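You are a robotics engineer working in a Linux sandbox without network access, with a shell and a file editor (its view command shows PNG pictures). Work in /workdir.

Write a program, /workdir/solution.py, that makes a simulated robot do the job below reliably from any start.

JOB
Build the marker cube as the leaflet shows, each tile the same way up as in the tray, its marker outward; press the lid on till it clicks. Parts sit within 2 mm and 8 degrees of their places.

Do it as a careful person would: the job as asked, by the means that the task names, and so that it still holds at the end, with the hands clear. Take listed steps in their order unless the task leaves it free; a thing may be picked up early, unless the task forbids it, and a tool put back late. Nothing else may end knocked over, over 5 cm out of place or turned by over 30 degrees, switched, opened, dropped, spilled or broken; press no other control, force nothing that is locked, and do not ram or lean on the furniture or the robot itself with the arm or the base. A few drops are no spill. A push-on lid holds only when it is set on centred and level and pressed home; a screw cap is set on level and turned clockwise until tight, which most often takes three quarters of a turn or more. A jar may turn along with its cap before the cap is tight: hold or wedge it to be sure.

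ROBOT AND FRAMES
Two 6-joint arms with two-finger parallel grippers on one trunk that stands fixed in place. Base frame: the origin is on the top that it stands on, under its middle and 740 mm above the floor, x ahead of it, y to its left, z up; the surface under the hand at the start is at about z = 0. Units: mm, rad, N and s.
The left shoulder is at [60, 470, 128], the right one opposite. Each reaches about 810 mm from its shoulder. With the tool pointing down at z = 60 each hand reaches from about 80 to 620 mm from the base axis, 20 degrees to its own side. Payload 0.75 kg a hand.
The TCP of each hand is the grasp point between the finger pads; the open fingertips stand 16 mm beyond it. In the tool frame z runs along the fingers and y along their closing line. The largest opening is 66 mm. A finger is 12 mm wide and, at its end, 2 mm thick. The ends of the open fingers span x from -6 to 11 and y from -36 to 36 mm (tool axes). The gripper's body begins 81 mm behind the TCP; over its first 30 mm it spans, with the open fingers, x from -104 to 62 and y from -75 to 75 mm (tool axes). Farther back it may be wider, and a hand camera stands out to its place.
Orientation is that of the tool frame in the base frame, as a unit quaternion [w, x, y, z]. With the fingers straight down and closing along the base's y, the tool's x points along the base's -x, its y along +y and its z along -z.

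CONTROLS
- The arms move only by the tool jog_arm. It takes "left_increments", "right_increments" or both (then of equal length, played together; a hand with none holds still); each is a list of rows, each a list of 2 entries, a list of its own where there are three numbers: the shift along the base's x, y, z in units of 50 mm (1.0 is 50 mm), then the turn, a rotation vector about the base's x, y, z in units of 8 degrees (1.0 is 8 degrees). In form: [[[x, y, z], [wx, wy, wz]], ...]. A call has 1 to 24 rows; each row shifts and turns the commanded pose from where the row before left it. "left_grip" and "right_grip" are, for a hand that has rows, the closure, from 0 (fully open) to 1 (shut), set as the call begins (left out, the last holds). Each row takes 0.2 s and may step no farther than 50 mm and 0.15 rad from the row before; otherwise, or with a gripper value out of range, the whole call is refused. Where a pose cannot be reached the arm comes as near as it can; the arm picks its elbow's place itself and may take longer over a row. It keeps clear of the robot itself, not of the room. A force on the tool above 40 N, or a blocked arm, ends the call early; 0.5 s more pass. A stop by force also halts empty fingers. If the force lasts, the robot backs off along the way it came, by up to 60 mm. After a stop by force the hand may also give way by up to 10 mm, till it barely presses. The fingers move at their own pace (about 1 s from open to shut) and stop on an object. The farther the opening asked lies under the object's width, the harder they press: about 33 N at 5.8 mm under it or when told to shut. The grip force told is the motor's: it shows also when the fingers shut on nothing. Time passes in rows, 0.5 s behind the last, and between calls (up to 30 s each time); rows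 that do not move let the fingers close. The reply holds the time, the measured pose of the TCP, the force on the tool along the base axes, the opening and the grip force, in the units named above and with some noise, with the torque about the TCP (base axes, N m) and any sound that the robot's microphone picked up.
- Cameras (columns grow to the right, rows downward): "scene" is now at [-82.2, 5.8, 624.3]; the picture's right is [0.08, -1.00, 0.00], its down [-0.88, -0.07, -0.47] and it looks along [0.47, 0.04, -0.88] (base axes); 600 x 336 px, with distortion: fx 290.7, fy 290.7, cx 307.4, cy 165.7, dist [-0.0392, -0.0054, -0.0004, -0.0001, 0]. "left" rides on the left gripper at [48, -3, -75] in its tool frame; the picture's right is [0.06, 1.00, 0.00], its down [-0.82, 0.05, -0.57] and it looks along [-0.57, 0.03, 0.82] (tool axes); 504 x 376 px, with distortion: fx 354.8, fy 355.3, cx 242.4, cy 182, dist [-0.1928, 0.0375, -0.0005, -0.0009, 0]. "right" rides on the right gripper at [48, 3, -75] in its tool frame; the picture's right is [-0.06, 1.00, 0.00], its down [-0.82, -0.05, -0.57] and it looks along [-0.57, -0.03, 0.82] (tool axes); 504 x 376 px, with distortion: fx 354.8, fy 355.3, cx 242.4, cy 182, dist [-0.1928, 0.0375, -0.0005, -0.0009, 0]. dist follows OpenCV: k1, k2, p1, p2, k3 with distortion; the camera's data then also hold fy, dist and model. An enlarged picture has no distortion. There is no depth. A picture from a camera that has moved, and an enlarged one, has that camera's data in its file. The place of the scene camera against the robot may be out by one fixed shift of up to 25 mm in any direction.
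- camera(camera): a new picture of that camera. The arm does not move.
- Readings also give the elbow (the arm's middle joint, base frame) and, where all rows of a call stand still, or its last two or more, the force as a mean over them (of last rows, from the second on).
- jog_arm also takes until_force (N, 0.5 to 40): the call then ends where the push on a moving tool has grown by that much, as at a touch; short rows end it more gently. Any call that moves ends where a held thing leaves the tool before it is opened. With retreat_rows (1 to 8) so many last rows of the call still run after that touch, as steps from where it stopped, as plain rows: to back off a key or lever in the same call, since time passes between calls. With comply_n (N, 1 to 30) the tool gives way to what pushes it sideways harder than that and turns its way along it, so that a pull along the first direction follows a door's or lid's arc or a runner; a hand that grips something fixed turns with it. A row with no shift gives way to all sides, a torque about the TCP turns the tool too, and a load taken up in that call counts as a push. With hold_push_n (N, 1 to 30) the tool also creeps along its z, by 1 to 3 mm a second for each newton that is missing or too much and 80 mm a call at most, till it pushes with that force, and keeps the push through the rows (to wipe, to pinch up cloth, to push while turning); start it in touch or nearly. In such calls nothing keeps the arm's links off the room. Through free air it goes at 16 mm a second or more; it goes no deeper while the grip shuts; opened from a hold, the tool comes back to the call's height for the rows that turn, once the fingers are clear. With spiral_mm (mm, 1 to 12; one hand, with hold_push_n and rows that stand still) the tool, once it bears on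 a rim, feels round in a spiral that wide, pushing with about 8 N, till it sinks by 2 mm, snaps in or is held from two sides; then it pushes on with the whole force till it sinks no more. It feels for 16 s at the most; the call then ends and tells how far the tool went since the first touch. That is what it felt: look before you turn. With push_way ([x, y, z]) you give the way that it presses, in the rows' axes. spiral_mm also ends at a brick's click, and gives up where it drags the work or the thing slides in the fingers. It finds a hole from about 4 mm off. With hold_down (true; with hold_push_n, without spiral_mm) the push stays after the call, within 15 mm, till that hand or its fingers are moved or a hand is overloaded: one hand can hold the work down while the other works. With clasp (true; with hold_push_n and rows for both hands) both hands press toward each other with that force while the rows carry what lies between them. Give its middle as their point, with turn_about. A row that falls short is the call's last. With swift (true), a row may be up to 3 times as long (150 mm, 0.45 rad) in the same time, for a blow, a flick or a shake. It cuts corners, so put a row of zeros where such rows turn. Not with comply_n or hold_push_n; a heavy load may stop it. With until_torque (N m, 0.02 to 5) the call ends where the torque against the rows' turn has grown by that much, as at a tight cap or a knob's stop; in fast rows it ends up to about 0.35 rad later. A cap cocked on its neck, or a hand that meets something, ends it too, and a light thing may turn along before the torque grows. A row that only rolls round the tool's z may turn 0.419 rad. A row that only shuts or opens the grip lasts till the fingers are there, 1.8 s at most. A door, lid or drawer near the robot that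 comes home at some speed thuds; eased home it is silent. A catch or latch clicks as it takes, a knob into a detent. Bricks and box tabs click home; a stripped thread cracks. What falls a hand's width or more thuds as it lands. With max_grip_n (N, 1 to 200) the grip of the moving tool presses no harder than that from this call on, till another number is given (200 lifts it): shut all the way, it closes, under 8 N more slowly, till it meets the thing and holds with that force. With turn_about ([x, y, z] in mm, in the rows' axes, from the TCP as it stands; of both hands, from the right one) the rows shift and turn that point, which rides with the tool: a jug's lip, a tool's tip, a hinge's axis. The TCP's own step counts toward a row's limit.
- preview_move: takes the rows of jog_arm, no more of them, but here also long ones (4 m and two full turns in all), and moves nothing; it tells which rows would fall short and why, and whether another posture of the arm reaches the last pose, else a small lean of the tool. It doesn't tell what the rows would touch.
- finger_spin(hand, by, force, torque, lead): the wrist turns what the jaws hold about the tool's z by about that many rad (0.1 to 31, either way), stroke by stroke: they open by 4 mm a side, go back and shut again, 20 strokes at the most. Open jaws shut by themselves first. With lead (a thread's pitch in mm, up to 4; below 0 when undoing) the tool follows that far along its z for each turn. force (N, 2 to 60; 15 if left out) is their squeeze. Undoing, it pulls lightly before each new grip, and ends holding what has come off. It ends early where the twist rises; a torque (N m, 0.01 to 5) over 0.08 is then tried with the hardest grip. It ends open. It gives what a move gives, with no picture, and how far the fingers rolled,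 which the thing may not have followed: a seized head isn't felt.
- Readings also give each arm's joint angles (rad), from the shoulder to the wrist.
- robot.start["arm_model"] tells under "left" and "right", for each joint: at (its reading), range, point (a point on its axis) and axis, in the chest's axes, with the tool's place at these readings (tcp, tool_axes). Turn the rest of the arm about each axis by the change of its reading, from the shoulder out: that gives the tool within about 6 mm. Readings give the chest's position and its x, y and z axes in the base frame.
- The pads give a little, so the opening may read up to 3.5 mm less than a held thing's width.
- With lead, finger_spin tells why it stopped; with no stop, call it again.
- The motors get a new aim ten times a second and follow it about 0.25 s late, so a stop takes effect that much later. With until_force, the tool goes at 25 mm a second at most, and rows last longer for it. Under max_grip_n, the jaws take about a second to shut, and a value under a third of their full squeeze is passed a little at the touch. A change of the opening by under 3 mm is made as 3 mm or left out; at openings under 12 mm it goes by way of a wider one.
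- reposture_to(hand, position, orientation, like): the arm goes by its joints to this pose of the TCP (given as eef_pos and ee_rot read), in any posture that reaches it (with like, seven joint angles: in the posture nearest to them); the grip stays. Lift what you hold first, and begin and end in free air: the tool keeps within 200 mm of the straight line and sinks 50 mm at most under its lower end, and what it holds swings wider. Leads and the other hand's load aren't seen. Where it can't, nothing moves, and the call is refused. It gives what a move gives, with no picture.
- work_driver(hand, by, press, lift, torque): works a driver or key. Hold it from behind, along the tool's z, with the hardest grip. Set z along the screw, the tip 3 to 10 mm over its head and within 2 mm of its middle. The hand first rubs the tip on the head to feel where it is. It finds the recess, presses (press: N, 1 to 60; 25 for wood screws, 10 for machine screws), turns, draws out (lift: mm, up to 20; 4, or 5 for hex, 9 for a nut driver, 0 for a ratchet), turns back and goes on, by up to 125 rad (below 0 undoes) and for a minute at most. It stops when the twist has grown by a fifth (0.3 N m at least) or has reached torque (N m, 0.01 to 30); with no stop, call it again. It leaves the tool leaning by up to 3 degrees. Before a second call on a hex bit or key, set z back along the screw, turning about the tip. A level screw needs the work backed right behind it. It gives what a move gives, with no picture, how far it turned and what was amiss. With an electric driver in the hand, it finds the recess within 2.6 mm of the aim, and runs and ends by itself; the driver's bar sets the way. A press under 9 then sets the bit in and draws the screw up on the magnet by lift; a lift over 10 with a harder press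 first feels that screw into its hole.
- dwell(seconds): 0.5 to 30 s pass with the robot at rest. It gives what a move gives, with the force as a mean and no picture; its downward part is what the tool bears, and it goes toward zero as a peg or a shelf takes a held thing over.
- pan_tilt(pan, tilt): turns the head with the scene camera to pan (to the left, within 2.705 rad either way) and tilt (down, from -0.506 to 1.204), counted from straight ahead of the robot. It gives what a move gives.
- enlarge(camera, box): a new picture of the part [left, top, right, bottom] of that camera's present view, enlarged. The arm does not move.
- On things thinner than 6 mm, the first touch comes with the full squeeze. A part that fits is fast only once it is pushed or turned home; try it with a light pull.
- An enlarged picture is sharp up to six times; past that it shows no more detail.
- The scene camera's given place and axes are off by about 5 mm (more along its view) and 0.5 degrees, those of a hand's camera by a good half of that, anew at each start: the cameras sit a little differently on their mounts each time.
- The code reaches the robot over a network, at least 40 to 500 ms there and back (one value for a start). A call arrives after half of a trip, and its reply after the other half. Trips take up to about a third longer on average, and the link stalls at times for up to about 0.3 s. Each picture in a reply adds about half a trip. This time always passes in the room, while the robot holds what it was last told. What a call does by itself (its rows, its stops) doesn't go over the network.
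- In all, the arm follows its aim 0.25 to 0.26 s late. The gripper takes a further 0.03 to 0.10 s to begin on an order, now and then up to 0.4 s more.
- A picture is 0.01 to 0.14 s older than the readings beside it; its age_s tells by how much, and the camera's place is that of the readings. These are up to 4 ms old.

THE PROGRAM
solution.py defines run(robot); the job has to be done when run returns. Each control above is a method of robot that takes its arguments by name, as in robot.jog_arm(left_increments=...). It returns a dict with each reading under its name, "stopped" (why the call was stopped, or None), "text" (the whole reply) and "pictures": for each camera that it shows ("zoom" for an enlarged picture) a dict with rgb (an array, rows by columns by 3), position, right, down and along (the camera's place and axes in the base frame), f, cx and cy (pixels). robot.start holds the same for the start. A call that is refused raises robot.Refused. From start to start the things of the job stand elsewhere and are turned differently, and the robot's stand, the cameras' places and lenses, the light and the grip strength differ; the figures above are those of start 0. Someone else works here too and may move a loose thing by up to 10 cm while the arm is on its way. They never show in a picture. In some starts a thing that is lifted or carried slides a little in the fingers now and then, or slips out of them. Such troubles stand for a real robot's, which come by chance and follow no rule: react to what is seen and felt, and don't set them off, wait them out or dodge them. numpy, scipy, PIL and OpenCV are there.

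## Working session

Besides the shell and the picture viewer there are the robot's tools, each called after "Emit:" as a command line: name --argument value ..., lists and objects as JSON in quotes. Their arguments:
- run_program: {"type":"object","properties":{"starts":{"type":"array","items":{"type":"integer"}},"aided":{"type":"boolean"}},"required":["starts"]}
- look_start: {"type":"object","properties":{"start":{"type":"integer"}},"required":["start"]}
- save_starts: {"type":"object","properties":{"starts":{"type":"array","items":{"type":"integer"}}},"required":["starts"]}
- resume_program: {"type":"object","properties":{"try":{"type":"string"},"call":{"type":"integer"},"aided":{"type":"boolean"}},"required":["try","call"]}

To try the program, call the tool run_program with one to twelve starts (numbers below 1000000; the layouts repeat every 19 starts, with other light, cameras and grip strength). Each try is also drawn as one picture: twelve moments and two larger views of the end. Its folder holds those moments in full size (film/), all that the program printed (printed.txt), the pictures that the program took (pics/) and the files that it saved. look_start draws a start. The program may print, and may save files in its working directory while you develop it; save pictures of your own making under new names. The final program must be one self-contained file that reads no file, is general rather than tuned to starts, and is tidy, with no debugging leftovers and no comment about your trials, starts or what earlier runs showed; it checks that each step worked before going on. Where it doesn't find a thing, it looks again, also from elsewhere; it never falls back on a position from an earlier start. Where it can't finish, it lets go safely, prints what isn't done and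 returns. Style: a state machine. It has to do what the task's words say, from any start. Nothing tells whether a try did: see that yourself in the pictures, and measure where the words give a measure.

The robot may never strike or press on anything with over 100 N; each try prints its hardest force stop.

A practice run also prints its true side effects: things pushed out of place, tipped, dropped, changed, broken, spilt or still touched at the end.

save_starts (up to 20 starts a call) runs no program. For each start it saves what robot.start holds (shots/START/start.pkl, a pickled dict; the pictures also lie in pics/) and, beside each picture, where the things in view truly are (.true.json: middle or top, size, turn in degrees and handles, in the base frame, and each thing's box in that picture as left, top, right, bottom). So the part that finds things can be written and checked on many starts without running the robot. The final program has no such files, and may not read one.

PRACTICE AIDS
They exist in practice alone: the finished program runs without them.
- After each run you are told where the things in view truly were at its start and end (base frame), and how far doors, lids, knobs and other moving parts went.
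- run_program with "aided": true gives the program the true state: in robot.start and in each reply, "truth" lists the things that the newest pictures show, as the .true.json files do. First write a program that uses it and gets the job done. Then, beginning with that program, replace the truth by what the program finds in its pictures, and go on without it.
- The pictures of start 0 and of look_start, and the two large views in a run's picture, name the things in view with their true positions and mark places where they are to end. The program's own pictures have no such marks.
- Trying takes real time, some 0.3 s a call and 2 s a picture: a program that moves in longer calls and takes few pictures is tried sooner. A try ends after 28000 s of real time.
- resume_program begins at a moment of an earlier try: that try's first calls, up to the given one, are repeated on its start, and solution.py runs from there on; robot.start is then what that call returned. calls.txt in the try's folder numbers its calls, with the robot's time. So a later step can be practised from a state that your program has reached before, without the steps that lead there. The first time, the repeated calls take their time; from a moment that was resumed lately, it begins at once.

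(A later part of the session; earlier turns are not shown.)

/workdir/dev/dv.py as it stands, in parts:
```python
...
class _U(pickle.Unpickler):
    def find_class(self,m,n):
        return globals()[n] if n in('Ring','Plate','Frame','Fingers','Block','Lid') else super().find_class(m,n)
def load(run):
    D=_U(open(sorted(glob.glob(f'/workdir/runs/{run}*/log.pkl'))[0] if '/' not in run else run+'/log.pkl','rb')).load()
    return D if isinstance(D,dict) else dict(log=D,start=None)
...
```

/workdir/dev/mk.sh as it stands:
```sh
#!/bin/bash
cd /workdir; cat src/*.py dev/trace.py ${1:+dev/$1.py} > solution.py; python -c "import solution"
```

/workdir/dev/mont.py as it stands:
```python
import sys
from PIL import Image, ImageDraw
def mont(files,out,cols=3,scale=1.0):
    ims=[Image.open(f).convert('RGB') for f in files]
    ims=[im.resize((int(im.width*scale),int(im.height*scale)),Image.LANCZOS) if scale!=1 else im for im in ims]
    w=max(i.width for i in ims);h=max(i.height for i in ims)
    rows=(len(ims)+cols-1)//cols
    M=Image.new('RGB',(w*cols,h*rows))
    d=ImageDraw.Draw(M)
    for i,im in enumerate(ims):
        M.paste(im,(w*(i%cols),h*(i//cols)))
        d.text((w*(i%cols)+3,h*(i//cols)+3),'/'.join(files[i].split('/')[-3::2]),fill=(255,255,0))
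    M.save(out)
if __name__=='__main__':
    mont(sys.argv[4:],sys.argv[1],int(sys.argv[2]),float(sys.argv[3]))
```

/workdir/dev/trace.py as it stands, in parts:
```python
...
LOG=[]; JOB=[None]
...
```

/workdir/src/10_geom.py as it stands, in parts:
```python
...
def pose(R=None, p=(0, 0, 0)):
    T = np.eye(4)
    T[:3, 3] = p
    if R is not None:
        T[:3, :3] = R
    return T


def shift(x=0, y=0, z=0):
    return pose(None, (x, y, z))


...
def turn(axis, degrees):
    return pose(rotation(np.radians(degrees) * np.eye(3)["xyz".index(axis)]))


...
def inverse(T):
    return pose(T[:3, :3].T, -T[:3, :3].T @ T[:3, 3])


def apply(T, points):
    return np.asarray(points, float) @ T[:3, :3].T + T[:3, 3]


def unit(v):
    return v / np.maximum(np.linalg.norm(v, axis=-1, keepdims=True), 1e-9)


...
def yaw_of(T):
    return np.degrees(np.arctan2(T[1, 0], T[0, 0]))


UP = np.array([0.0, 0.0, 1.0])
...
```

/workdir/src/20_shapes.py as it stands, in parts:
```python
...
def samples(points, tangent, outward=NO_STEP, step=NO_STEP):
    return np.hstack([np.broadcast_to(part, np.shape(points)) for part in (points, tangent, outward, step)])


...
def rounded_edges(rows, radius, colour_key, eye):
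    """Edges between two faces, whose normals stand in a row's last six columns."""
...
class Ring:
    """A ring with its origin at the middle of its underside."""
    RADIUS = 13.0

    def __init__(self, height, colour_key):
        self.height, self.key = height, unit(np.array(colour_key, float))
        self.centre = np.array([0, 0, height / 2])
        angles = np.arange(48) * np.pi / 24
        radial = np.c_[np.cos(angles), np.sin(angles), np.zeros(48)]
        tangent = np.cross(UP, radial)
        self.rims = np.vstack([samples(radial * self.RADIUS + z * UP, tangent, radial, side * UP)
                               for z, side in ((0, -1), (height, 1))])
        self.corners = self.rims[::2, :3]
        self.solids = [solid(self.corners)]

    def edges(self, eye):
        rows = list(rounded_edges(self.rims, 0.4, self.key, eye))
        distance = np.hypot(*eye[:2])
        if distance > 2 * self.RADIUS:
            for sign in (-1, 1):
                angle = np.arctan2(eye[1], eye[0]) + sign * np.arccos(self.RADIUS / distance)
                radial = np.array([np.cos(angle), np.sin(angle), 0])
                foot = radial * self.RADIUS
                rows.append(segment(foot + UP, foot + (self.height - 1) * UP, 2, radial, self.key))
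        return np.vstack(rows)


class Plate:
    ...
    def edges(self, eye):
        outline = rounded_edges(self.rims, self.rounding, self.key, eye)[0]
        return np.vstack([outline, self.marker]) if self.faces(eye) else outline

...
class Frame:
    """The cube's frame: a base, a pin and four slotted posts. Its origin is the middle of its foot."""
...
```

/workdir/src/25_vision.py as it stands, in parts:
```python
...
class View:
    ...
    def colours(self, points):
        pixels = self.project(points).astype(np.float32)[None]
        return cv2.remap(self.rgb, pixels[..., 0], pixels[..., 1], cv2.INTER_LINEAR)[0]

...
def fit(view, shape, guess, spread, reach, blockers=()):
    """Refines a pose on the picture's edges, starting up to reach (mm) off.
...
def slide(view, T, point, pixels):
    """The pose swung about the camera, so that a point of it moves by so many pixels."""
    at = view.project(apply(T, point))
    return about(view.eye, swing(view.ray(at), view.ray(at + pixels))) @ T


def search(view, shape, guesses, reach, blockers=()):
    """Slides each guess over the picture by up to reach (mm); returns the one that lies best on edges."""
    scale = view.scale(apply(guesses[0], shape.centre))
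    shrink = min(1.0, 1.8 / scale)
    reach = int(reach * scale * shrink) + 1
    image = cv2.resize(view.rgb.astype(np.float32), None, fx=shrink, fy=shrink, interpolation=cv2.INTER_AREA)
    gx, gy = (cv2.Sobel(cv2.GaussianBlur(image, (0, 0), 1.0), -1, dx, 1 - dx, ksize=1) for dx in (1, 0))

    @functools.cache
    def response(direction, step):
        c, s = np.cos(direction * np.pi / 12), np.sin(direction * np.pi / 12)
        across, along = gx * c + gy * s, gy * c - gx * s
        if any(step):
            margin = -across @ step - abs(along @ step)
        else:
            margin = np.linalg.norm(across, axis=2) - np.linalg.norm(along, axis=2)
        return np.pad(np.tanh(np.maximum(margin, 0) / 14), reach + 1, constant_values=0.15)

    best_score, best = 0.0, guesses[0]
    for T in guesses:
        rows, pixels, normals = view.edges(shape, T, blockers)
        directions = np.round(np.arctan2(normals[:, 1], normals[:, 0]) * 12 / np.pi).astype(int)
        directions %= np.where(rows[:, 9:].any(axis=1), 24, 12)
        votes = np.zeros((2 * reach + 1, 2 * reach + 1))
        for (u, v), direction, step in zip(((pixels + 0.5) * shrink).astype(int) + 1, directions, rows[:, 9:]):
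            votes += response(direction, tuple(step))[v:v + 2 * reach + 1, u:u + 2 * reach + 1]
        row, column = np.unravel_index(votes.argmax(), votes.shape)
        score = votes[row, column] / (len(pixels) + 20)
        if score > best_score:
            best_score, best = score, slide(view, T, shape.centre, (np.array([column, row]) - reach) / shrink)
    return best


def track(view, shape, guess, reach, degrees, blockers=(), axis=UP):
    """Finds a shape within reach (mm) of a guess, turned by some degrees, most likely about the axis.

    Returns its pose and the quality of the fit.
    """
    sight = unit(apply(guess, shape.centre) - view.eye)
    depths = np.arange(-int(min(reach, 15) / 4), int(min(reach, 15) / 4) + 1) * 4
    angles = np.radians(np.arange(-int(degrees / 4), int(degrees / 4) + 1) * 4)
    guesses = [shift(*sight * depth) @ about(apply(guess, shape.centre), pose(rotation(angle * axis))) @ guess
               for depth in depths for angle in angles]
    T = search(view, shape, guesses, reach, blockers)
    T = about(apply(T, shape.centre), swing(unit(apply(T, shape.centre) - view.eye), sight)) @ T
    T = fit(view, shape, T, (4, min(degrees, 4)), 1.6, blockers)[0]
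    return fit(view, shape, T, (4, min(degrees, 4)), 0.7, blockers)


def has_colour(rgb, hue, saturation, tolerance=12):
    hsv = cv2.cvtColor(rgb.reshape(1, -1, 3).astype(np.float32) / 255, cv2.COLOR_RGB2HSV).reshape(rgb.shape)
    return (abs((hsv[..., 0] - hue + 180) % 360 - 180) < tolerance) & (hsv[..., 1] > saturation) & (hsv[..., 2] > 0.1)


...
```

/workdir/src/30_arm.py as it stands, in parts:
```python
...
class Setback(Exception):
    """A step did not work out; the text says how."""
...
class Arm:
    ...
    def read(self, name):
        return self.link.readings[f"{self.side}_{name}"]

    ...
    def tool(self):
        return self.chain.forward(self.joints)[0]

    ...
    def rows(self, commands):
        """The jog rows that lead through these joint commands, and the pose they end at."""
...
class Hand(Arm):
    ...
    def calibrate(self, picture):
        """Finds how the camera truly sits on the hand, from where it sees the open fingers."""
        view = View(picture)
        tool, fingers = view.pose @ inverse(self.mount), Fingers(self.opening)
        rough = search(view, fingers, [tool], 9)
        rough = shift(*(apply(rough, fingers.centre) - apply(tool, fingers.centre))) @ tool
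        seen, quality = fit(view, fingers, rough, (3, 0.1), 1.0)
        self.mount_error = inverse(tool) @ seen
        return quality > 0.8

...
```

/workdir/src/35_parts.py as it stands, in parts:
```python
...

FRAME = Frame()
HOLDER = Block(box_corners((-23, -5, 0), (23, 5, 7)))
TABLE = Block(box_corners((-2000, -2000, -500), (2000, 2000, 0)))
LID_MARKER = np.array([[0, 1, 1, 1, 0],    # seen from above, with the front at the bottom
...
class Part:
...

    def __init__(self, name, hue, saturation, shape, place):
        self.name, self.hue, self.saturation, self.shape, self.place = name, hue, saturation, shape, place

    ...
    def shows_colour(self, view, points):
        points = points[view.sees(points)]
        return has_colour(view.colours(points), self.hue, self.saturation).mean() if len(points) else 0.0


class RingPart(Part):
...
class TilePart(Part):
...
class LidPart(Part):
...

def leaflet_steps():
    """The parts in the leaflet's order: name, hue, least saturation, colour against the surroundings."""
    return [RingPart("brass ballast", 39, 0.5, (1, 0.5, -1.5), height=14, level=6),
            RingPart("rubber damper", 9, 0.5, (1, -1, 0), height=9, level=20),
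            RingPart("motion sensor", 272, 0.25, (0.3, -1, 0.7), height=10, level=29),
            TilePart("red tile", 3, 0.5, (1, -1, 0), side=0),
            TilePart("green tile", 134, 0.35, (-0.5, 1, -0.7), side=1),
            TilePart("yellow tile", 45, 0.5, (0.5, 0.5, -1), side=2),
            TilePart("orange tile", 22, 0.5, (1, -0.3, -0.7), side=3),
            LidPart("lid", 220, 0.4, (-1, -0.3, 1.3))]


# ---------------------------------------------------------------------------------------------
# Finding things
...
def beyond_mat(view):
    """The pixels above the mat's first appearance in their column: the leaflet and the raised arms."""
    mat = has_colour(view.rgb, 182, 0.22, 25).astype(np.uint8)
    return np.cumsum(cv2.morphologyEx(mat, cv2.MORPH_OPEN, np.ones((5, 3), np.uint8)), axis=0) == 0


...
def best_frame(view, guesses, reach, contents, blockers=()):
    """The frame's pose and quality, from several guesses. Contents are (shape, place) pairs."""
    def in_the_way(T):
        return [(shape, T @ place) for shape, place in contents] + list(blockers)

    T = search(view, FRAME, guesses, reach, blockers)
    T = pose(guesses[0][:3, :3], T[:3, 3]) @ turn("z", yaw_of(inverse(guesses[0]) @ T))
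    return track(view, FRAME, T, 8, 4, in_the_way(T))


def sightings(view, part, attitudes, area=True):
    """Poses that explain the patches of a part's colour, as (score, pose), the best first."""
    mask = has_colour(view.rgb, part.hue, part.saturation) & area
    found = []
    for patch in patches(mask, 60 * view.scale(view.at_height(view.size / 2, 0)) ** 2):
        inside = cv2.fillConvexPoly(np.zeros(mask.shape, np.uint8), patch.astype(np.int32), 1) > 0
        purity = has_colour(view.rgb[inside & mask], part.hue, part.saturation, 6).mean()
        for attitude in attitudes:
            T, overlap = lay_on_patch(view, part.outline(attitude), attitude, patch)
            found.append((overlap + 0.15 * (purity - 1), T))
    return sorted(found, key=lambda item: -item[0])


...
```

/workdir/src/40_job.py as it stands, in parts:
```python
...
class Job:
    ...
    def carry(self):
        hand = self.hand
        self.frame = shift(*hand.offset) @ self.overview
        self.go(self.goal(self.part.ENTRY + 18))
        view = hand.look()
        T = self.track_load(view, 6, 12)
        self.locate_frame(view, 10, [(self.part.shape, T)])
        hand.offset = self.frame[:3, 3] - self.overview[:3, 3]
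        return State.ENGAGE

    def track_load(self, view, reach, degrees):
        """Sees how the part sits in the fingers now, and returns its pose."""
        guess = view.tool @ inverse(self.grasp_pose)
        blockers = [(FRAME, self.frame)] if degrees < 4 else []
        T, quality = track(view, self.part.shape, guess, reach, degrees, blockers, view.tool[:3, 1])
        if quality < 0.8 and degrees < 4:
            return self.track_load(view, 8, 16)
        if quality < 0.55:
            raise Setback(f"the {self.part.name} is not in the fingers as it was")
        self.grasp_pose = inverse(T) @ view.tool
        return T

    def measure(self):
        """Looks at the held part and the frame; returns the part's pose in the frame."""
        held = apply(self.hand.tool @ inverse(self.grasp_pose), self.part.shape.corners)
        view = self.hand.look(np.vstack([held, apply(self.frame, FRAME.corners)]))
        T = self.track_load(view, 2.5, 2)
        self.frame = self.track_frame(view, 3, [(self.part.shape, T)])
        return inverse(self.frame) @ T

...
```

```bash
cd /workdir/dev; python - <<'E'
from dv import *
def hsv(rgb): return cv2.cvtColor(rgb.astype(np.float32)/255,cv2.COLOR_RGB2HSV)
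R={}
for s in range(19):
    th=json.load(open(f'/workdir/shots/{s}/pics/000_scene.true.json'))['things']
    rgb=np.array(Image.open(f'/workdir/shots/{s}/pics/000_scene.png').convert('RGB')); H=hsv(rgb)
    for t in th:
        for part in leaflet_steps():
            if part.name.split()[0] in t['name'].split():
                l,tp,r,b=t['box']; h=H[max(tp-5,0):b+6,l-5:r+6].reshape(-1,3); d=(h[:,0]-part.hue+180)%360-180
                m=(abs(d)<(25 if part.hue>100 else 14))&(h[:,1]>part.saturation)
                if m.sum()>5:
                    k=m&(h[:,1]>=np.median(h[m,1])); R.setdefault(part.name,[]).append((np.median(d[k])+part.hue,np.median(h[k,1]),np.median(h[k,2])))
    m=(abs(H[...,0]-182)<25)&(H[...,1]>.2); R.setdefault('mat',[]).append(np.median(H[m],axis=0))
    t=[t for t in th if 'core tray' in t['name']][0]; l,tp,r,b=t['box']; R.setdefault('tray',[]).append(np.median(H[tp+10:b-10,l+15:r-15].reshape(-1,3),axis=0))
for k,v in R.items():
    v=np.array(v); print(k,len(v),'hue',np.percentile(v[:,0],[0,25,50,75,100]).round(0),'sat',np.percentile(v[:,1],[0,50,100]),'val',np.percentile(v[:,2],[0,50,100]))
for run,pic,s in(('008_start4','006_zoom',4),('008_start5','006_zoom',5),('009_start6','008_zoom',6)):
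    H=hsv(np.array(Image.open(f'/workdir/runs/{run}/pics/{pic}.png').convert('RGB')))[130:]
    for lo,hi in((100,165),(240,320),(205,240)):
        m=(H[...,0]>lo)&(H[...,0]<hi)&(H[...,1]>.4); print(s,lo,m.sum(),np.percentile(H[m][:,0],[5,25,50,75,95]).round(),np.percentile(H[m][:,1],[25,50,75]))
E
```

```text
brass ballast 19 hue [36. 38. 38. 40. 41.] sat [0.66 0.7  0.72] val [0.58 0.71 0.86]
rubber damper 19 hue [10. 11. 11. 11. 12.] sat [0.65 0.69 0.71] val [0.65 0.78 0.9 ]
motion sensor 19 hue [261. 269. 272. 275. 279.] sat [0.42 0.45 0.5 ] val [0.35 0.41 0.51]
red tile 19 hue [ 5.  8.  8.  9. 10.] sat [0.64 0.69 0.76] val [0.5  0.55 0.68]
green tile 13 hue [110. 112. 113. 116. 130.] sat [0.37 0.4  0.46] val [0.36 0.45 0.55]
yellow tile 19 hue [40. 42. 43. 44. 46.] sat [0.6  0.66 0.7 ] val [0.64 0.73 0.86]
orange tile 19 hue [21. 21. 22. 23. 24.] sat [0.61 0.66 0.72] val [0.6  0.71 0.83]
lid 19 hue [220. 221. 222. 223. 224.] sat [0.53 0.58 0.66] val [0.57 0.67 0.83]
mat 19 hue [161. 165. 167. 171. 183.] sat [0.26 0.29 0.35] val [0.43 0.5  0.61]
tray 19 hue [31. 35. 37. 39. 44.] sat [0.14 0.25 0.29] val [0.64 0.73 0.87]
4 100 127 [105. 112. 116. 122. 142.] [0.41 0.43 0.47]
4 240 236 [272. 273. 275. 277. 283.] [0.42 0.45 0.48]
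4 205 1048 [220. 221. 221. 222. 224.] [0.57 0.6  0.62]
5 100 181 [107. 117. 125. 127. 129.] [0.42 0.43 0.47]
5 240 314 [266. 267. 267. 269. 274.] [0.45 0.47 0.5 ]
5 205 687 [221. 222. 222. 223. 225.] [0.61 0.65 0.67]
6 100 185 [124. 129. 131. 134. 135.] [0.45 0.46 0.5 ]
6 240 320 [259. 260. 261. 262. 266.] [0.46 0.49 0.52]
6 205 1112 [221. 222. 222. 223. 224.] [0.64 0.68 0.7 ]
```

```bash
cd /workdir; python - <<'E'
s=open('src/25_vision.py').read()
s=s.replace('''def has_colour(rgb, hue, saturation, tolerance=12):
    hsv = cv2.cvtColor(rgb.reshape(1, -1, 3).astype(np.float32) / 255, cv2.COLOR_RGB2HSV).reshape(rgb.shape)
    return (abs((hsv[..., 0] - hue + 180) % 360 - 180) < tolerance) & (hsv[..., 1] > saturation) & (hsv[..., 2] > 0.1)
''','''class Colour:
    """A range of hues (degrees) with a least saturation."""

    def __init__(self, hue, tolerance, saturation):
        self.hue, self.tolerance, self.saturation = hue, tolerance, saturation

    def matches(self, rgb, strictness=1):
        hsv = cv2.cvtColor(rgb.reshape(1, -1, 3).astype(np.float32) / 255, cv2.COLOR_RGB2HSV).reshape(rgb.shape)
        off = abs((hsv[..., 0] - self.hue + 180) % 360 - 180)
        return (off * strictness < self.tolerance) & (hsv[..., 1] > self.saturation) & (hsv[..., 2] > 0.1)
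''')
open('src/25_vision.py','w').write(s)
s=open('src/35_parts.py').read()
s=s.replace("name, hue, saturation,","name, colour,").replace("self.name, self.hue, self.saturation, self.shape, self.place = ","self.name, self.colour, self.shape, self.place = ")
s=s.replace("has_colour(view.colours(points), self.hue, self.saturation)","self.colour.matches(view.colours(points))")
s=s.replace("has_colour(view.rgb, 182, 0.22, 25)","MAT.matches(view.rgb)").replace("has_colour(view.rgb, part.hue, part.saturation)","part.colour.matches(view.rgb)")
s=s.replace("has_colour(view.rgb[inside & mask], part.hue, part.saturation, 6)","part.colour.matches(view.rgb[inside & mask], strictness=2)")
s=s.replace("FRAME = Frame()\n","FRAME = Frame()\nMAT = Colour(175, 28, 0.17)\n")
a=s.index('def leaflet_steps'); b=s.index('# ----',a)
s=s[:a]+'''def leaflet_steps():
    """The parts in the leaflet's order, each with its colour and its step in RGB against the surroundings."""
    return [RingPart("brass ballast", Colour(39, 12, 0.5), (1, 0.5, -1.5), height=14, level=6),
            RingPart("rubber damper", Colour(10, 10, 0.5), (1, -1, 0), height=9, level=20),
            RingPart("motion sensor", Colour(268, 26, 0.25), (0.3, -1, 0.7), height=10, level=29),
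            TilePart("red tile", Colour(4, 12, 0.5), (1, -1, 0), side=0),
            TilePart("green tile", Colour(125, 27, 0.3), (-0.5, 1, -0.7), side=1),
            TilePart("yellow tile", Colour(44, 11, 0.5), (0.5, 0.5, -1), side=2),
            TilePart("orange tile", Colour(22, 9, 0.5), (1, -0.3, -0.7), side=3),
            LidPart("lid", Colour(221, 15, 0.4), (-1, -0.3, 1.3))]


'''+s[b:]
open('src/35_parts.py','w').write(s)
E
dev/mk.sh
```

```text
(no output)
```

Emit:
run_program --starts '[6]'

```text
start 6: the program crashed; ended at 36 s after 25 calls; force stops 0; side effects: mc ballast is still touched; picture: runs/012_start6/film.png
truly, at the start (base frame, mm): cube frame middle [182.0, -6.0, 25.0], turned -86.0 degrees; brass ballast middle [110.0, 25.0, 7.0], turned 11.0 degrees; rubber damper middle [93.0, 232.0, 9.0], turned -90.0 degrees; motion sensor middle [185.0, 232.0, 9.0], turned -90.0 degrees; red marker tile middle [188.0, -151.0, 26.0], turned -87.0 degrees; green marker tile middle [102.0, -239.0, 26.0], turned -87.0 degrees; yellow marker tile middle [192.0, -235.0, 26.0], turned -87.0 degrees; orange marker tile middle [98.0, -155.0, 26.0], turned -87.0 degrees; cube lid middle [164.0, 152.0, 11.0], turned -56.0 degrees; marker cube leaflet middle [399.0, 50.0, 133.0], turned -97.0 degrees; cube core tray middle [145.0, 190.0, 6.0], turned -90.0 degrees; marker tile tray middle [145.0, -195.0, 7.0], turned -87.0 degrees
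truly, at the end (base frame, mm): cube frame middle [182.0, -6.0, 25.0], turned -86.0 degrees; brass ballast middle [181.0, -8.0, 54.0], turned 10.0 degrees; rubber damper middle [93.0, 232.0, 9.0], turned -90.0 degrees; motion sensor middle [185.0, 232.0, 9.0], turned -90.0 degrees; red marker tile middle [188.0, -151.0, 26.0], turned -87.0 degrees; green marker tile middle [102.0, -239.0, 26.0], turned -87.0 degrees; yellow marker tile middle [192.0, -235.0, 26.0], turned -87.0 degrees; orange marker tile middle [98.0, -155.0, 26.0], turned -87.0 degrees; cube lid middle [164.0, 152.0, 11.0], turned -56.0 degrees; marker tile tray middle [145.0, -195.0, 7.0], turned -87.0 degrees; cube core tray middle [145.0, 190.0, 6.0], turned -90.0 degrees; marker cube leaflet middle [399.0, 50.0, 133.0], turned -97.0 degrees
0 PREPARE brass ballast t=0
4 SURVEY brass ballast t=9
      7 best_frame Frame q 0.26 [ 87.4  384.17   2.05] yaw -126.9 tilt [-0.7  0.2]
      7 best_frame Frame q 0.78 [177.32 -11.28   0.53] yaw -85.9 tilt [ 0. -0.]
      7 best_frame Frame q 0.40 [ 30.75 382.52  13.1 ] yaw -80.8 tilt [0.2 2.6]
      8 recognise Ring q 0.90 [105.78  20.04  -4.15] yaw 4.0 tilt [-0.5  0.8]
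   plan left source [103.77  19.84   2.  ] yaw 4.0 tilt [-0.5  0.8] tool yaw 4 tip [0.  0.  2.5] place yaw 4
9 SIGHT_FRAME brass ballast t=10
      11 best_frame Frame q 0.85 [175.83  -6.41   3.38] yaw -87.1 tilt [-1.3  3.3]
      12 track_frame Frame q 0.93 [175.67  -6.29   3.39] yaw -87.1 tilt [-1.3  3.5]
12 APPROACH brass ballast t=16
      14 recognise Ring q 0.86 [121.01  29.15   3.32] yaw 4.0 tilt [-0.4 -1.2]
      16 approach Ring q 0.89 [120.15  29.82   3.73] yaw 4.0 tilt [-0.2 -1.4]
16 GRASP brass ballast t=22
21 CARRY brass ballast t=30
      23 track_load Ring q 0.81 [189.93   3.89  57.89] yaw 4.1 tilt [ 0.4 -0.1]
      23 best_frame Frame q 0.90 [192.92  -0.29   3.47] yaw -87.2 tilt [-0.2 -0.2]
23 ENGAGE brass ballast t=33
      25 track_load Ring q 0.75 [191.63  -1.18  50.02] yaw 2.9 tilt [-0.7 -0.2]
      25 track_load Ring q 0.42 [197.48  -0.91  43.88] yaw 3.1 tilt [  1.  -12.8]
engage: the brass ballast is not in the fingers as it was
25 RECOVER brass ballast t=35
25 FINISH brass ballast t=35
Traceback (most recent call last):
  File "solution.py", line 1363, in run
    finally: save_log(robot)
             ~~~~~~~~^^^^^^^
  File "solution.py", line 1340, in save_log
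    def save_log(robot): pickle.dump(dict(start=robot.start,log=LOG),open('log.pkl','wb'))
                         ~~~~~~~~~~~^^^^^^^^^^^^^^^^^^^^^^^^^^^^^^^^^^^^^^^^^^^^^^^^^^^^^^
_pickle.PicklingError: Can't pickle <class '<run_path>.Frame'>: import of module '<run_path>' failed
```

```bash
cd /workdir; python - <<'E'
s=open('dev/trace.py').read()
s=s.replace("def save_log(robot): pickle.dump(dict(start=robot.start,log=LOG),open('log.pkl','wb'))",'''class _P(pickle.Pickler):
    def persistent_id(self,o):
        if type(o).__name__ in('Ring','Plate','Frame','Fingers','Block','Lid'):
            if type(o).__name__=='Frame': return ('Frame',None)
            for part in ALLP:
                if part.shape is o: return ('part',part.name)
            return (type(o).__name__,dict(o.__dict__))
ALLP=[]
_steps=leaflet_steps
def leaflet_steps():
    ALLP[:]=_steps(); return list(ALLP)
def save_log(robot):
    with open('log.pkl','wb') as f: _P(f).dump(dict(start=robot.start,log=LOG))''')
open('dev/trace.py','w').write(s)
s=open('dev/dv.py').read()
s=s.replace('''    def find_class(self,m,n):
        return globals()[n] if n in('Ring','Plate','Frame','Fingers','Block','Lid') else super().find_class(m,n)
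''','''    def persistent_load(self,p):
        if p[0]=='Frame': return FRAME
        if p[0]=='part': return PARTS[p[1]].shape
        o=object.__new__(globals()[p[0]]); o.__dict__.update(p[1]); return o
PARTS={p.name:p for p in leaflet_steps()}
''')
open('dev/dv.py','w').write(s)
E
ls runs/012_start6/pics; python dev/mont.py dev/a.png 3 1.0 runs/012_start6/pics/0{08,14,16,23,25}_*.png runs/010_start6/pics/0{28,50,64,71}_*.png
```

```text
000_left.json
000_left.png
000_right.json
000_right.png
000_scene.json
000_scene.png
007_scene.json
007_scene.png
008_zoom.json
008_zoom.png
009_zoom.json
009_zoom.png
013_left.json
013_left.png
014_zoom.json
014_zoom.png
016_left.json
016_left.png
019_zoom.json
019_zoom.png
027_left.json
027_left.png
030_zoom.json
030_zoom.pngTraceback (most recent call last):
  File "/workdir/dev/mont.py", line 15, in <module>
    mont(sys.argv[4:],sys.argv[1],int(sys.argv[2]),float(sys.argv[3]))
    ~~~~^^^^^^^^^^^^^^^^^^^^^^^^^^^^^^^^^^^^^^^^^^^^^^^^^^^^^^^^^^^^^^
  File "/workdir/dev/mont.py", line 4, in mont
    ims=[Image.open(f).convert('RGB') for f in files]
         ~~~~~~~~~~^^^
    fp = builtins.open(filename, "rb")
FileNotFoundError: [Errno 2] No such file or directory: 'runs/012_start6/pics/023_*.png'
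```

View /workdir/dev/a.png

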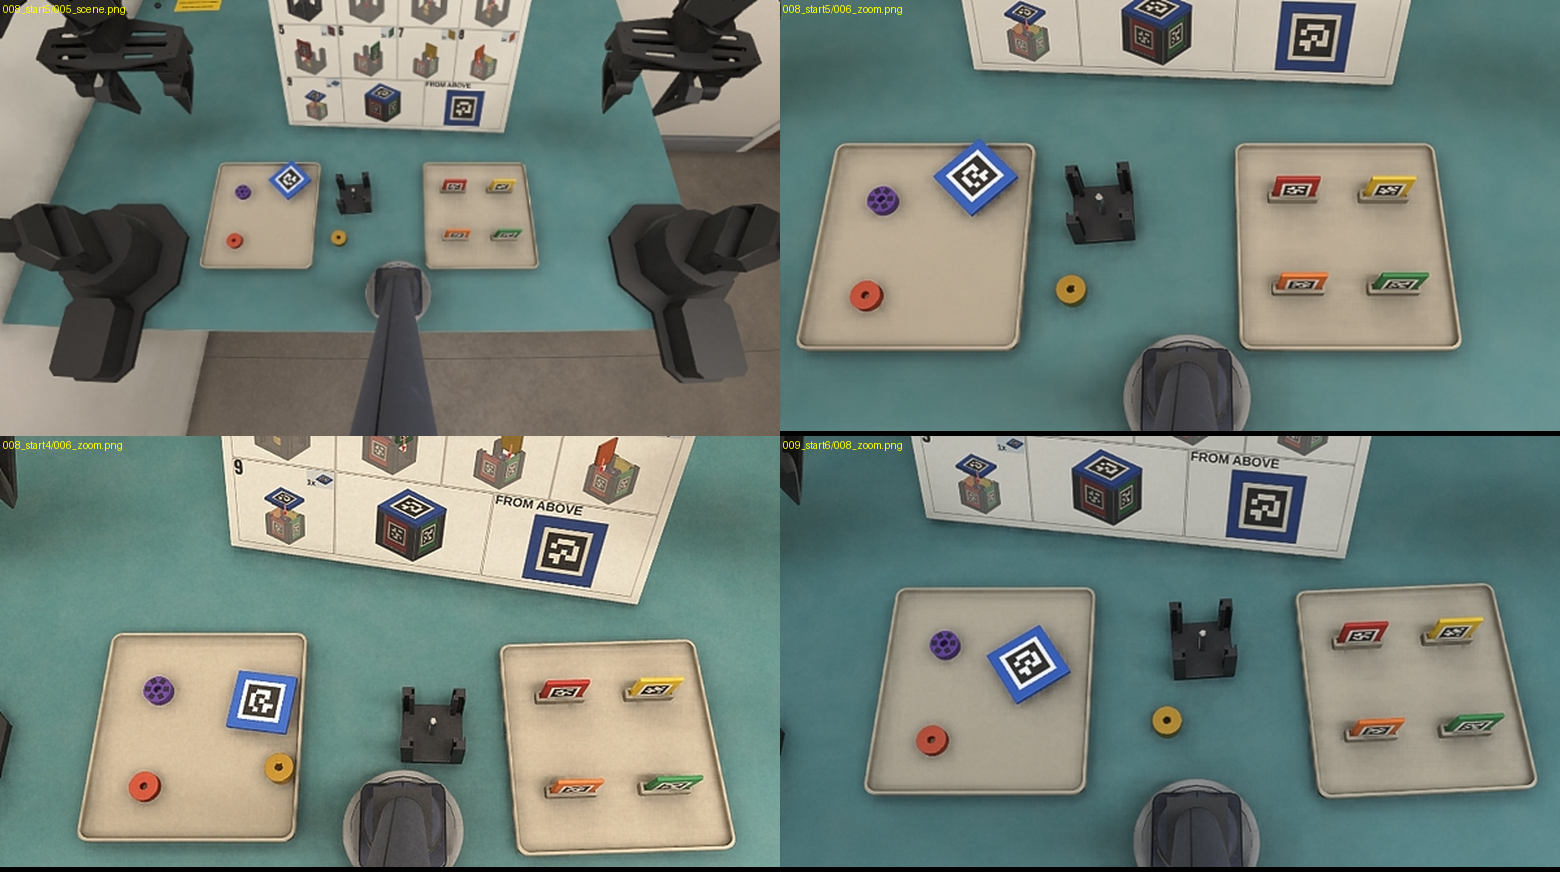

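```bash
cd /workdir; cut -c1-110 runs/012_start6/calls.txt | head -40; python dev/mont.py dev/a.png 3 1.0 runs/012_start6/pics/0{09,16,19,27,30}_*.png $(ls runs/010_start6/pics/*zoom.png | sed -n '7p;8p;11p;13p')
```

```text
1 3.5 s jog_arm
2 4.6 s reposture_to
3 8.0 s jog_arm
4 9.0 s reposture_to
5 10.3 s pan_tilt
6 10.7 s camera
7 11.1 s enlarge
8 12.4 s enlarge
9 13.1 s preview_move
10 16.5 s jog_arm
11 16.8 s camera
12 17.5 s enlarge
13 19.9 s jog_arm
14 20.4 s camera
15 22.0 s jog_arm
16 22.3 s enlarge
17 24.3 s jog_arm
18 25.5 s jog_arm
19 26.7 s jog_arm
20 28.8 s jog_arm
21 30.2 s jog_arm
22 33.3 s jog_arm
23 33.5 s camera
24 35.2 s jog_arm
25 35.6 s enlarge
```

View /workdir/dev/a.png

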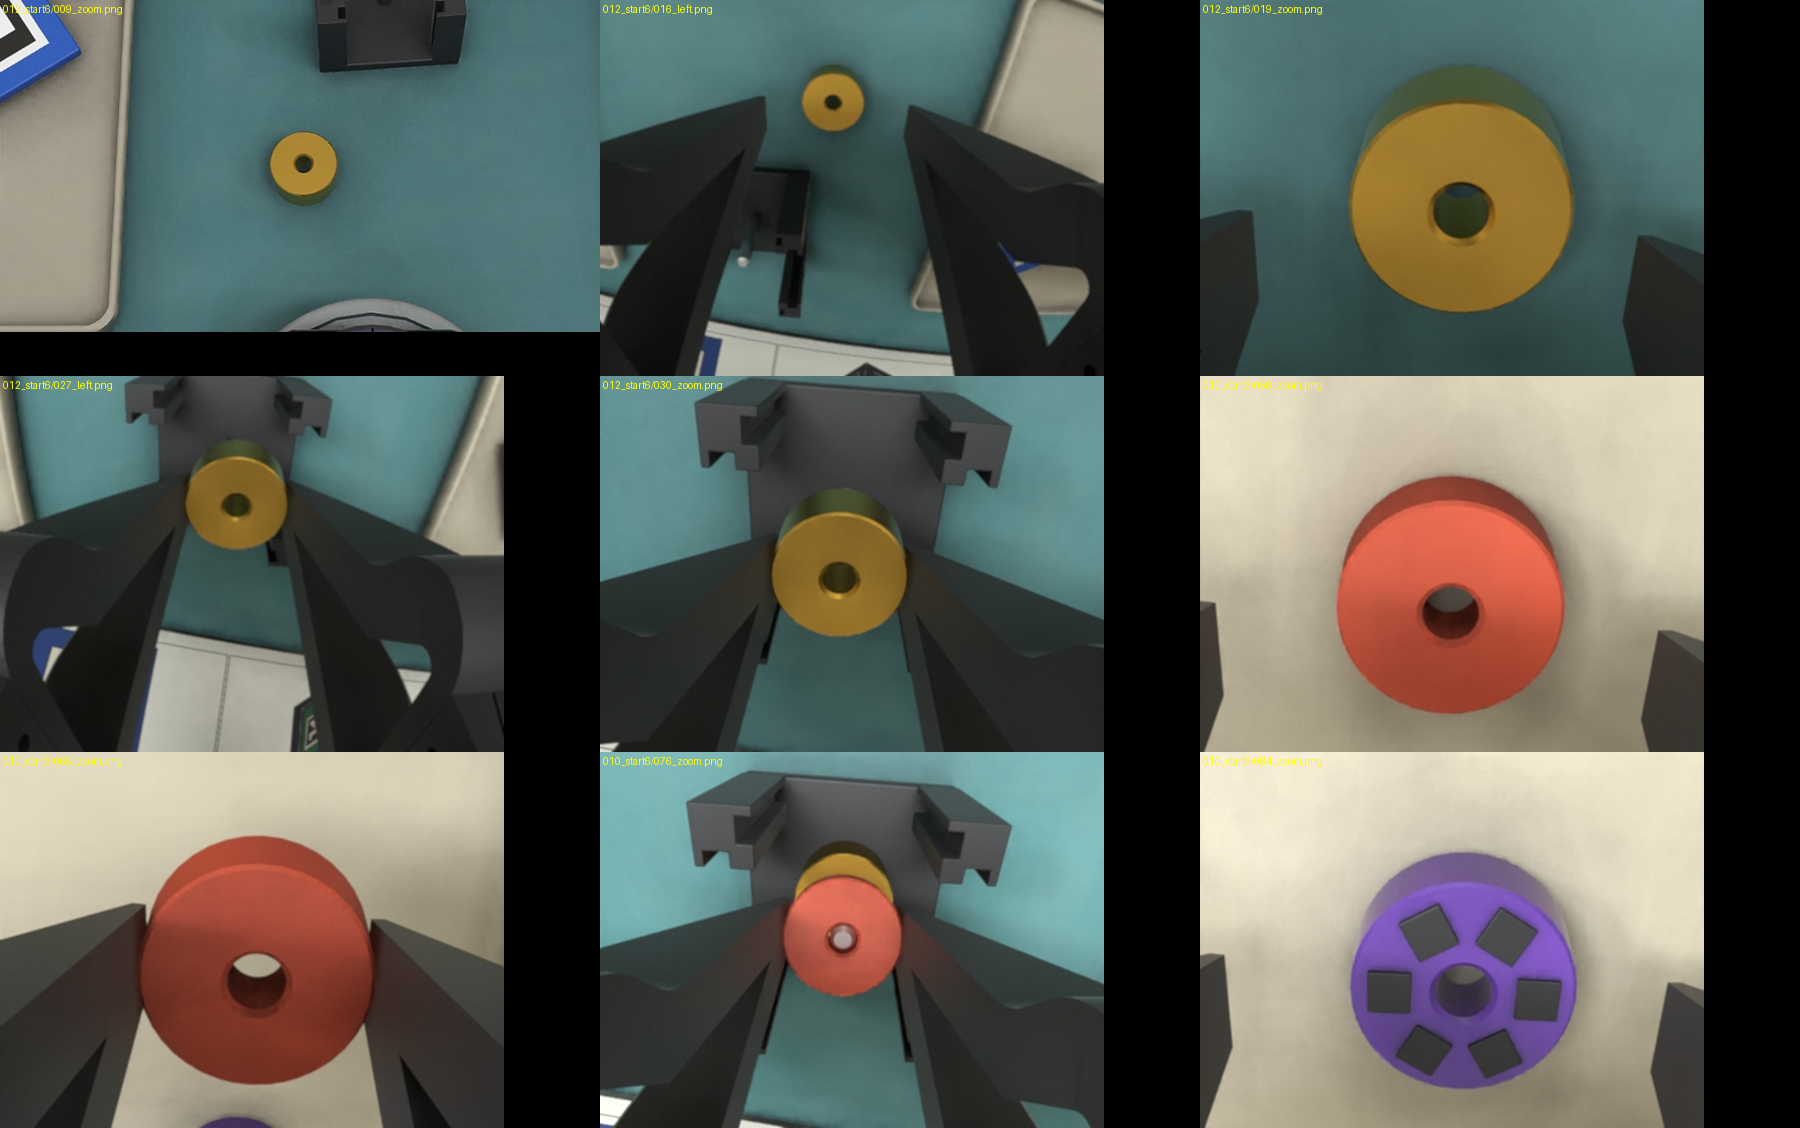

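```bash
cd /workdir; python - <<'E'
s=open('src/20_shapes.py').read()
s=s.replace('''        self.corners = self.rims[::2, :3]
''','''        self.bores = [samples(radial[::3] * self.BORE + z * UP, tangent[::3]) for z in (0.7, height - 0.7)]
        self.corners = self.rims[::2, :3]
''').replace("    RADIUS = 13.0\n","    RADIUS, BORE = 13.0, 3.4\n")
s=s.replace('''        rows = list(rounded_edges(self.rims, 0.4, self.key, eye))
''','''        rows = list(rounded_edges(self.rims, 0.4, self.key, eye))
        facing = unit(eye - self.centre)[2]
        if abs(facing) > 0.35:
            rows.append(self.bores[int(facing > 0)])
''')
open('src/20_shapes.py','w').write(s)
s=open('src/25_vision.py').read()
s=s.replace('''by up to reach (mm); returns the one that lies best on edges."""''','''by up to reach (mm) till it lies best on edges; the best come first."""''')
s=s.replace('''    best_score, best = 0.0, guesses[0]
''','''    found = []
''').replace('''        score = votes[row, column] / (len(pixels) + 20)
        if score > best_score:
            best_score, best = score, slide(view, T, shape.centre, (np.array([column, row]) - reach) / shrink)
    return best
''','''        slid = slide(view, T, shape.centre, (np.array([column, row]) - reach) / shrink)
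        found.append((votes[row, column] / (len(pixels) + 20), shift(*apply(slid, shape.centre) - apply(T, shape.centre)) @ T))
    return [T for _, T in sorted(found, key=lambda item: -item[0])]
''')
a=s.index("    T = search(view, shape, guesses, reach, blockers)"); b=s.index("class Colour")
s=s[:a]+'''    fits = []
    for T in search(view, shape, guesses, reach, blockers)[:4]:
        T = fit(view, shape, T, (4, min(degrees, 4)), 1.6, blockers)[0]
        fits.append(fit(view, shape, T, (4, min(degrees, 4)), 0.7, blockers))
        if fits[-1][1] > 0.85:
            break
    return max(fits, key=lambda item: item[1])


'''+s[b:]
open('src/25_vision.py','w').write(s)
s=open('src/30_arm.py').read()
s=s.replace('''        rough = search(view, fingers, [tool], 9)
        rough = shift(*(apply(rough, fingers.centre) - apply(tool, fingers.centre))) @ tool
        seen, quality = fit(view, fingers, rough, (3, 0.1), 1.0)
''','''        seen, quality = fit(view, fingers, search(view, fingers, [tool], 9)[0], (3, 0.1), 1.0)
''')
open('src/30_arm.py','w').write(s)
s=open('src/35_parts.py').read()
s=s.replace('''    T = search(view, FRAME, guesses, reach, blockers)
    T = pose(guesses[0][:3, :3], T[:3, 3]) @ turn("z", yaw_of(inverse(guesses[0]) @ T))
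''','''    T = search(view, FRAME, guesses, reach, blockers)[0]
''')
open('src/35_parts.py','w').write(s)
s=open('src/40_job.py').read()
a=s.index("    def track_load("); b=s.index("    def measure(")
s=s[:a]+'''    def track_load(self, view, blockers=()):
        """Sees how the part sits in the fingers now, and returns its pose."""
        guess, fits = view.tool @ inverse(self.grasp_pose), []
        for reach, degrees in ((2.5, 2), (8, 20)):
            fits.append(track(view, self.part.shape, guess, reach, degrees, blockers, view.tool[:3, 1]))
            if fits[-1][1] > 0.78:
                break
        T, quality = max(fits, key=lambda item: item[1])
        if quality < 0.55:
            raise Setback(f"the {self.part.name} is not in the fingers as it was")
        self.grasp_pose = inverse(T) @ view.tool
        return T

'''+s[b:]
s=s.replace("self.track_load(view, 6, 12)","self.track_load(view)").replace("self.track_load(view, 2.5, 2)","self.track_load(view, [(FRAME, self.frame)])")
open('src/40_job.py','w').write(s)
E
dev/mk.sh
```

```text
(no output)
```

Emit:
run_program --starts '[6]'

```text
start 6: the program ran to its end; ended at 95 s after 78 calls; force stops 0; side effects: mc ballast is still touched; picture: runs/013_start6/film.png
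truly, at the start (base frame, mm): cube frame middle [182.0, -6.0, 25.0], turned -86.0 degrees; brass ballast middle [110.0, 25.0, 7.0], turned 11.0 degrees; rubber damper middle [93.0, 232.0, 9.0], turned -90.0 degrees; motion sensor middle [185.0, 232.0, 9.0], turned -90.0 degrees; red marker tile middle [188.0, -151.0, 26.0], turned -87.0 degrees; green marker tile middle [102.0, -239.0, 26.0], turned -87.0 degrees; yellow marker tile middle [192.0, -235.0, 26.0], turned -87.0 degrees; orange marker tile middle [98.0, -155.0, 26.0], turned -87.0 degrees; cube lid middle [164.0, 152.0, 11.0], turned -56.0 degrees; marker cube leaflet middle [399.0, 50.0, 133.0], turned -97.0 degrees; cube core tray middle [145.0, 190.0, 6.0], turned -90.0 degrees; marker tile tray middle [145.0, -195.0, 7.0], turned -87.0 degrees
truly, at the end (base frame, mm): cube frame middle [183.0, -8.0, 25.0], turned -86.0 degrees; brass ballast middle [185.0, -13.0, 49.0], turned 19.0 degrees; rubber damper middle [93.0, 232.0, 9.0], turned -90.0 degrees; motion sensor middle [185.0, 232.0, 9.0], turned -90.0 degrees; red marker tile middle [188.0, -151.0, 26.0], turned -87.0 degrees; green marker tile middle [102.0, -239.0, 26.0], turned -87.0 degrees; yellow marker tile middle [192.0, -235.0, 26.0], turned -87.0 degrees; orange marker tile middle [98.0, -155.0, 26.0], turned -87.0 degrees; cube lid middle [164.0, 152.0, 11.0], turned -56.0 degrees; marker tile tray middle [145.0, -195.0, 7.0], turned -87.0 degrees; marker cube leaflet middle [399.0, 50.0, 133.0], turned -97.0 degrees; cube core tray middle [145.0, 190.0, 6.0], turned -90.0 degrees
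50 track_frame Frame q 0.83 [192.88  -1.08   3.63] yaw -87.2 tilt [ 0.1 -0.4]
   50 in frame [ 0.34 -2.53 35.33] yaw -0.1 tilt [-0.4 -0.4] z 41.33 F [2.2, -4.0, 9.8] tip [ 0.02 -0.15  2.82]
      52 track_load Ring q 0.88 [192.11  -1.3   47.13] yaw 2.7 tilt [ 0.5 -0.5]
      52 track_frame Frame q 0.86 [192.95  -1.07   3.76] yaw -87.2 tilt [ 0.  -0.3]
   52 in frame [-0.59 -0.2  37.37] yaw -0.1 tilt [ 0.5 -0.2] z 43.37 F [-1.6, 2.5, -8.2] tip [-0.02 -0.17  2.84]
      56 track_load Ring q 0.80 [192.02  -4.49  45.02] yaw 2.6 tilt [-0.8 -0.3]
      56 track_frame Frame q 0.85 [193.17  -1.21   3.53] yaw -87.2 tilt [ 0.  -0.4]
   56 in frame [-1.02 -3.23 35.49] yaw -0.1 tilt [-0.8  0.1] z 41.49 F [1.4, -5.0, 8.9] tip [ 0.03 -0.13  2.78]
      58 track_load Ring q 0.82 [194.2   -3.49  52.46] yaw 3.1 tilt [ 0.1 -0.6]
      58 track_frame Frame q 0.84 [193.64  -0.91   3.84] yaw -87.2 tilt [-0.  -0.4]
   58 in frame [ 0.75 -2.64 42.62] yaw 0.3 tilt [ 0.1 -0.2] z 48.62 F [-0.8, 5.1, -6.0] tip [ 0.04 -0.17  2.78]
      64 track_load Ring q 0.86 [194.09  -5.33  45.02] yaw 2.9 tilt [-1.1 -0.6]
      64 track_frame Frame q 0.85 [193.24  -1.31   3.57] yaw -87.2 tilt [-0.  -0.4]
   64 in frame [ 0.9  -4.07 35.44] yaw 0.1 tilt [-1.1 -0.2] z 41.44 F [4.0, -17.9, 2.4] tip [ 0.01 -0.14  2.83]
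      66 track_load Ring q 0.83 [193.43  -2.6   48.93] yaw 2.6 tilt [ 0.2 -0.6]
      66 track_frame Frame q 0.88 [193.41  -1.09   3.91] yaw -87.2 tilt [-0.  -0.4]
   66 in frame [ 0.24 -1.53 39.02] yaw -0.2 tilt [ 0.2 -0.3] z 45.02 F [-1.1, 4.5, -9.4] tip [-0.   -0.15  2.83]
      71 track_load Ring q 0.79 [193.52  -4.63  44.98] yaw 2.7 tilt [-0.5 -0.7]
      71 track_frame Frame q 0.86 [193.31  -1.34   3.64] yaw -87.3 tilt [ 0.1 -0.4]
   71 in frame [ 0.33 -3.25 35.35] yaw -0.0 tilt [-0.6 -0.2] z 41.35 F [3.6, -12.6, 14.0] tip [ 0.02 -0.16  2.75]
      73 track_load Ring q 0.86 [193.51  -3.68  51.27] yaw 2.8 tilt [ 0.  -0.3]
      73 track_frame Frame q 0.86 [193.62  -1.29   3.63] yaw -87.2 tilt [-0.  -0.4]
   73 in frame [ 0.08 -2.4  41.64] yaw -0.0 tilt [0.1 0.1] z 47.64 F [-2.3, 6.4, -8.4] tip [ 0.05 -0.16  2.68]
      78 track_load Ring q 0.83 [195.43  -6.82  45.04] yaw 2.9 tilt [-1.2 -0.7]
      78 track_frame Frame q 0.83 [193.23  -1.5    3.54] yaw -87.2 tilt [-0.  -0.4]
   78 in frame [ 2.19 -5.45 35.49] yaw 0.1 tilt [-1.2 -0.3] z 41.49 F [1.9, -9.4, 6.9] tip [ 0.02 -0.16  2.73]
engage: the brass ballast does not go in
78 RECOVER brass ballast t=94
78 FINISH brass ballast t=94
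```

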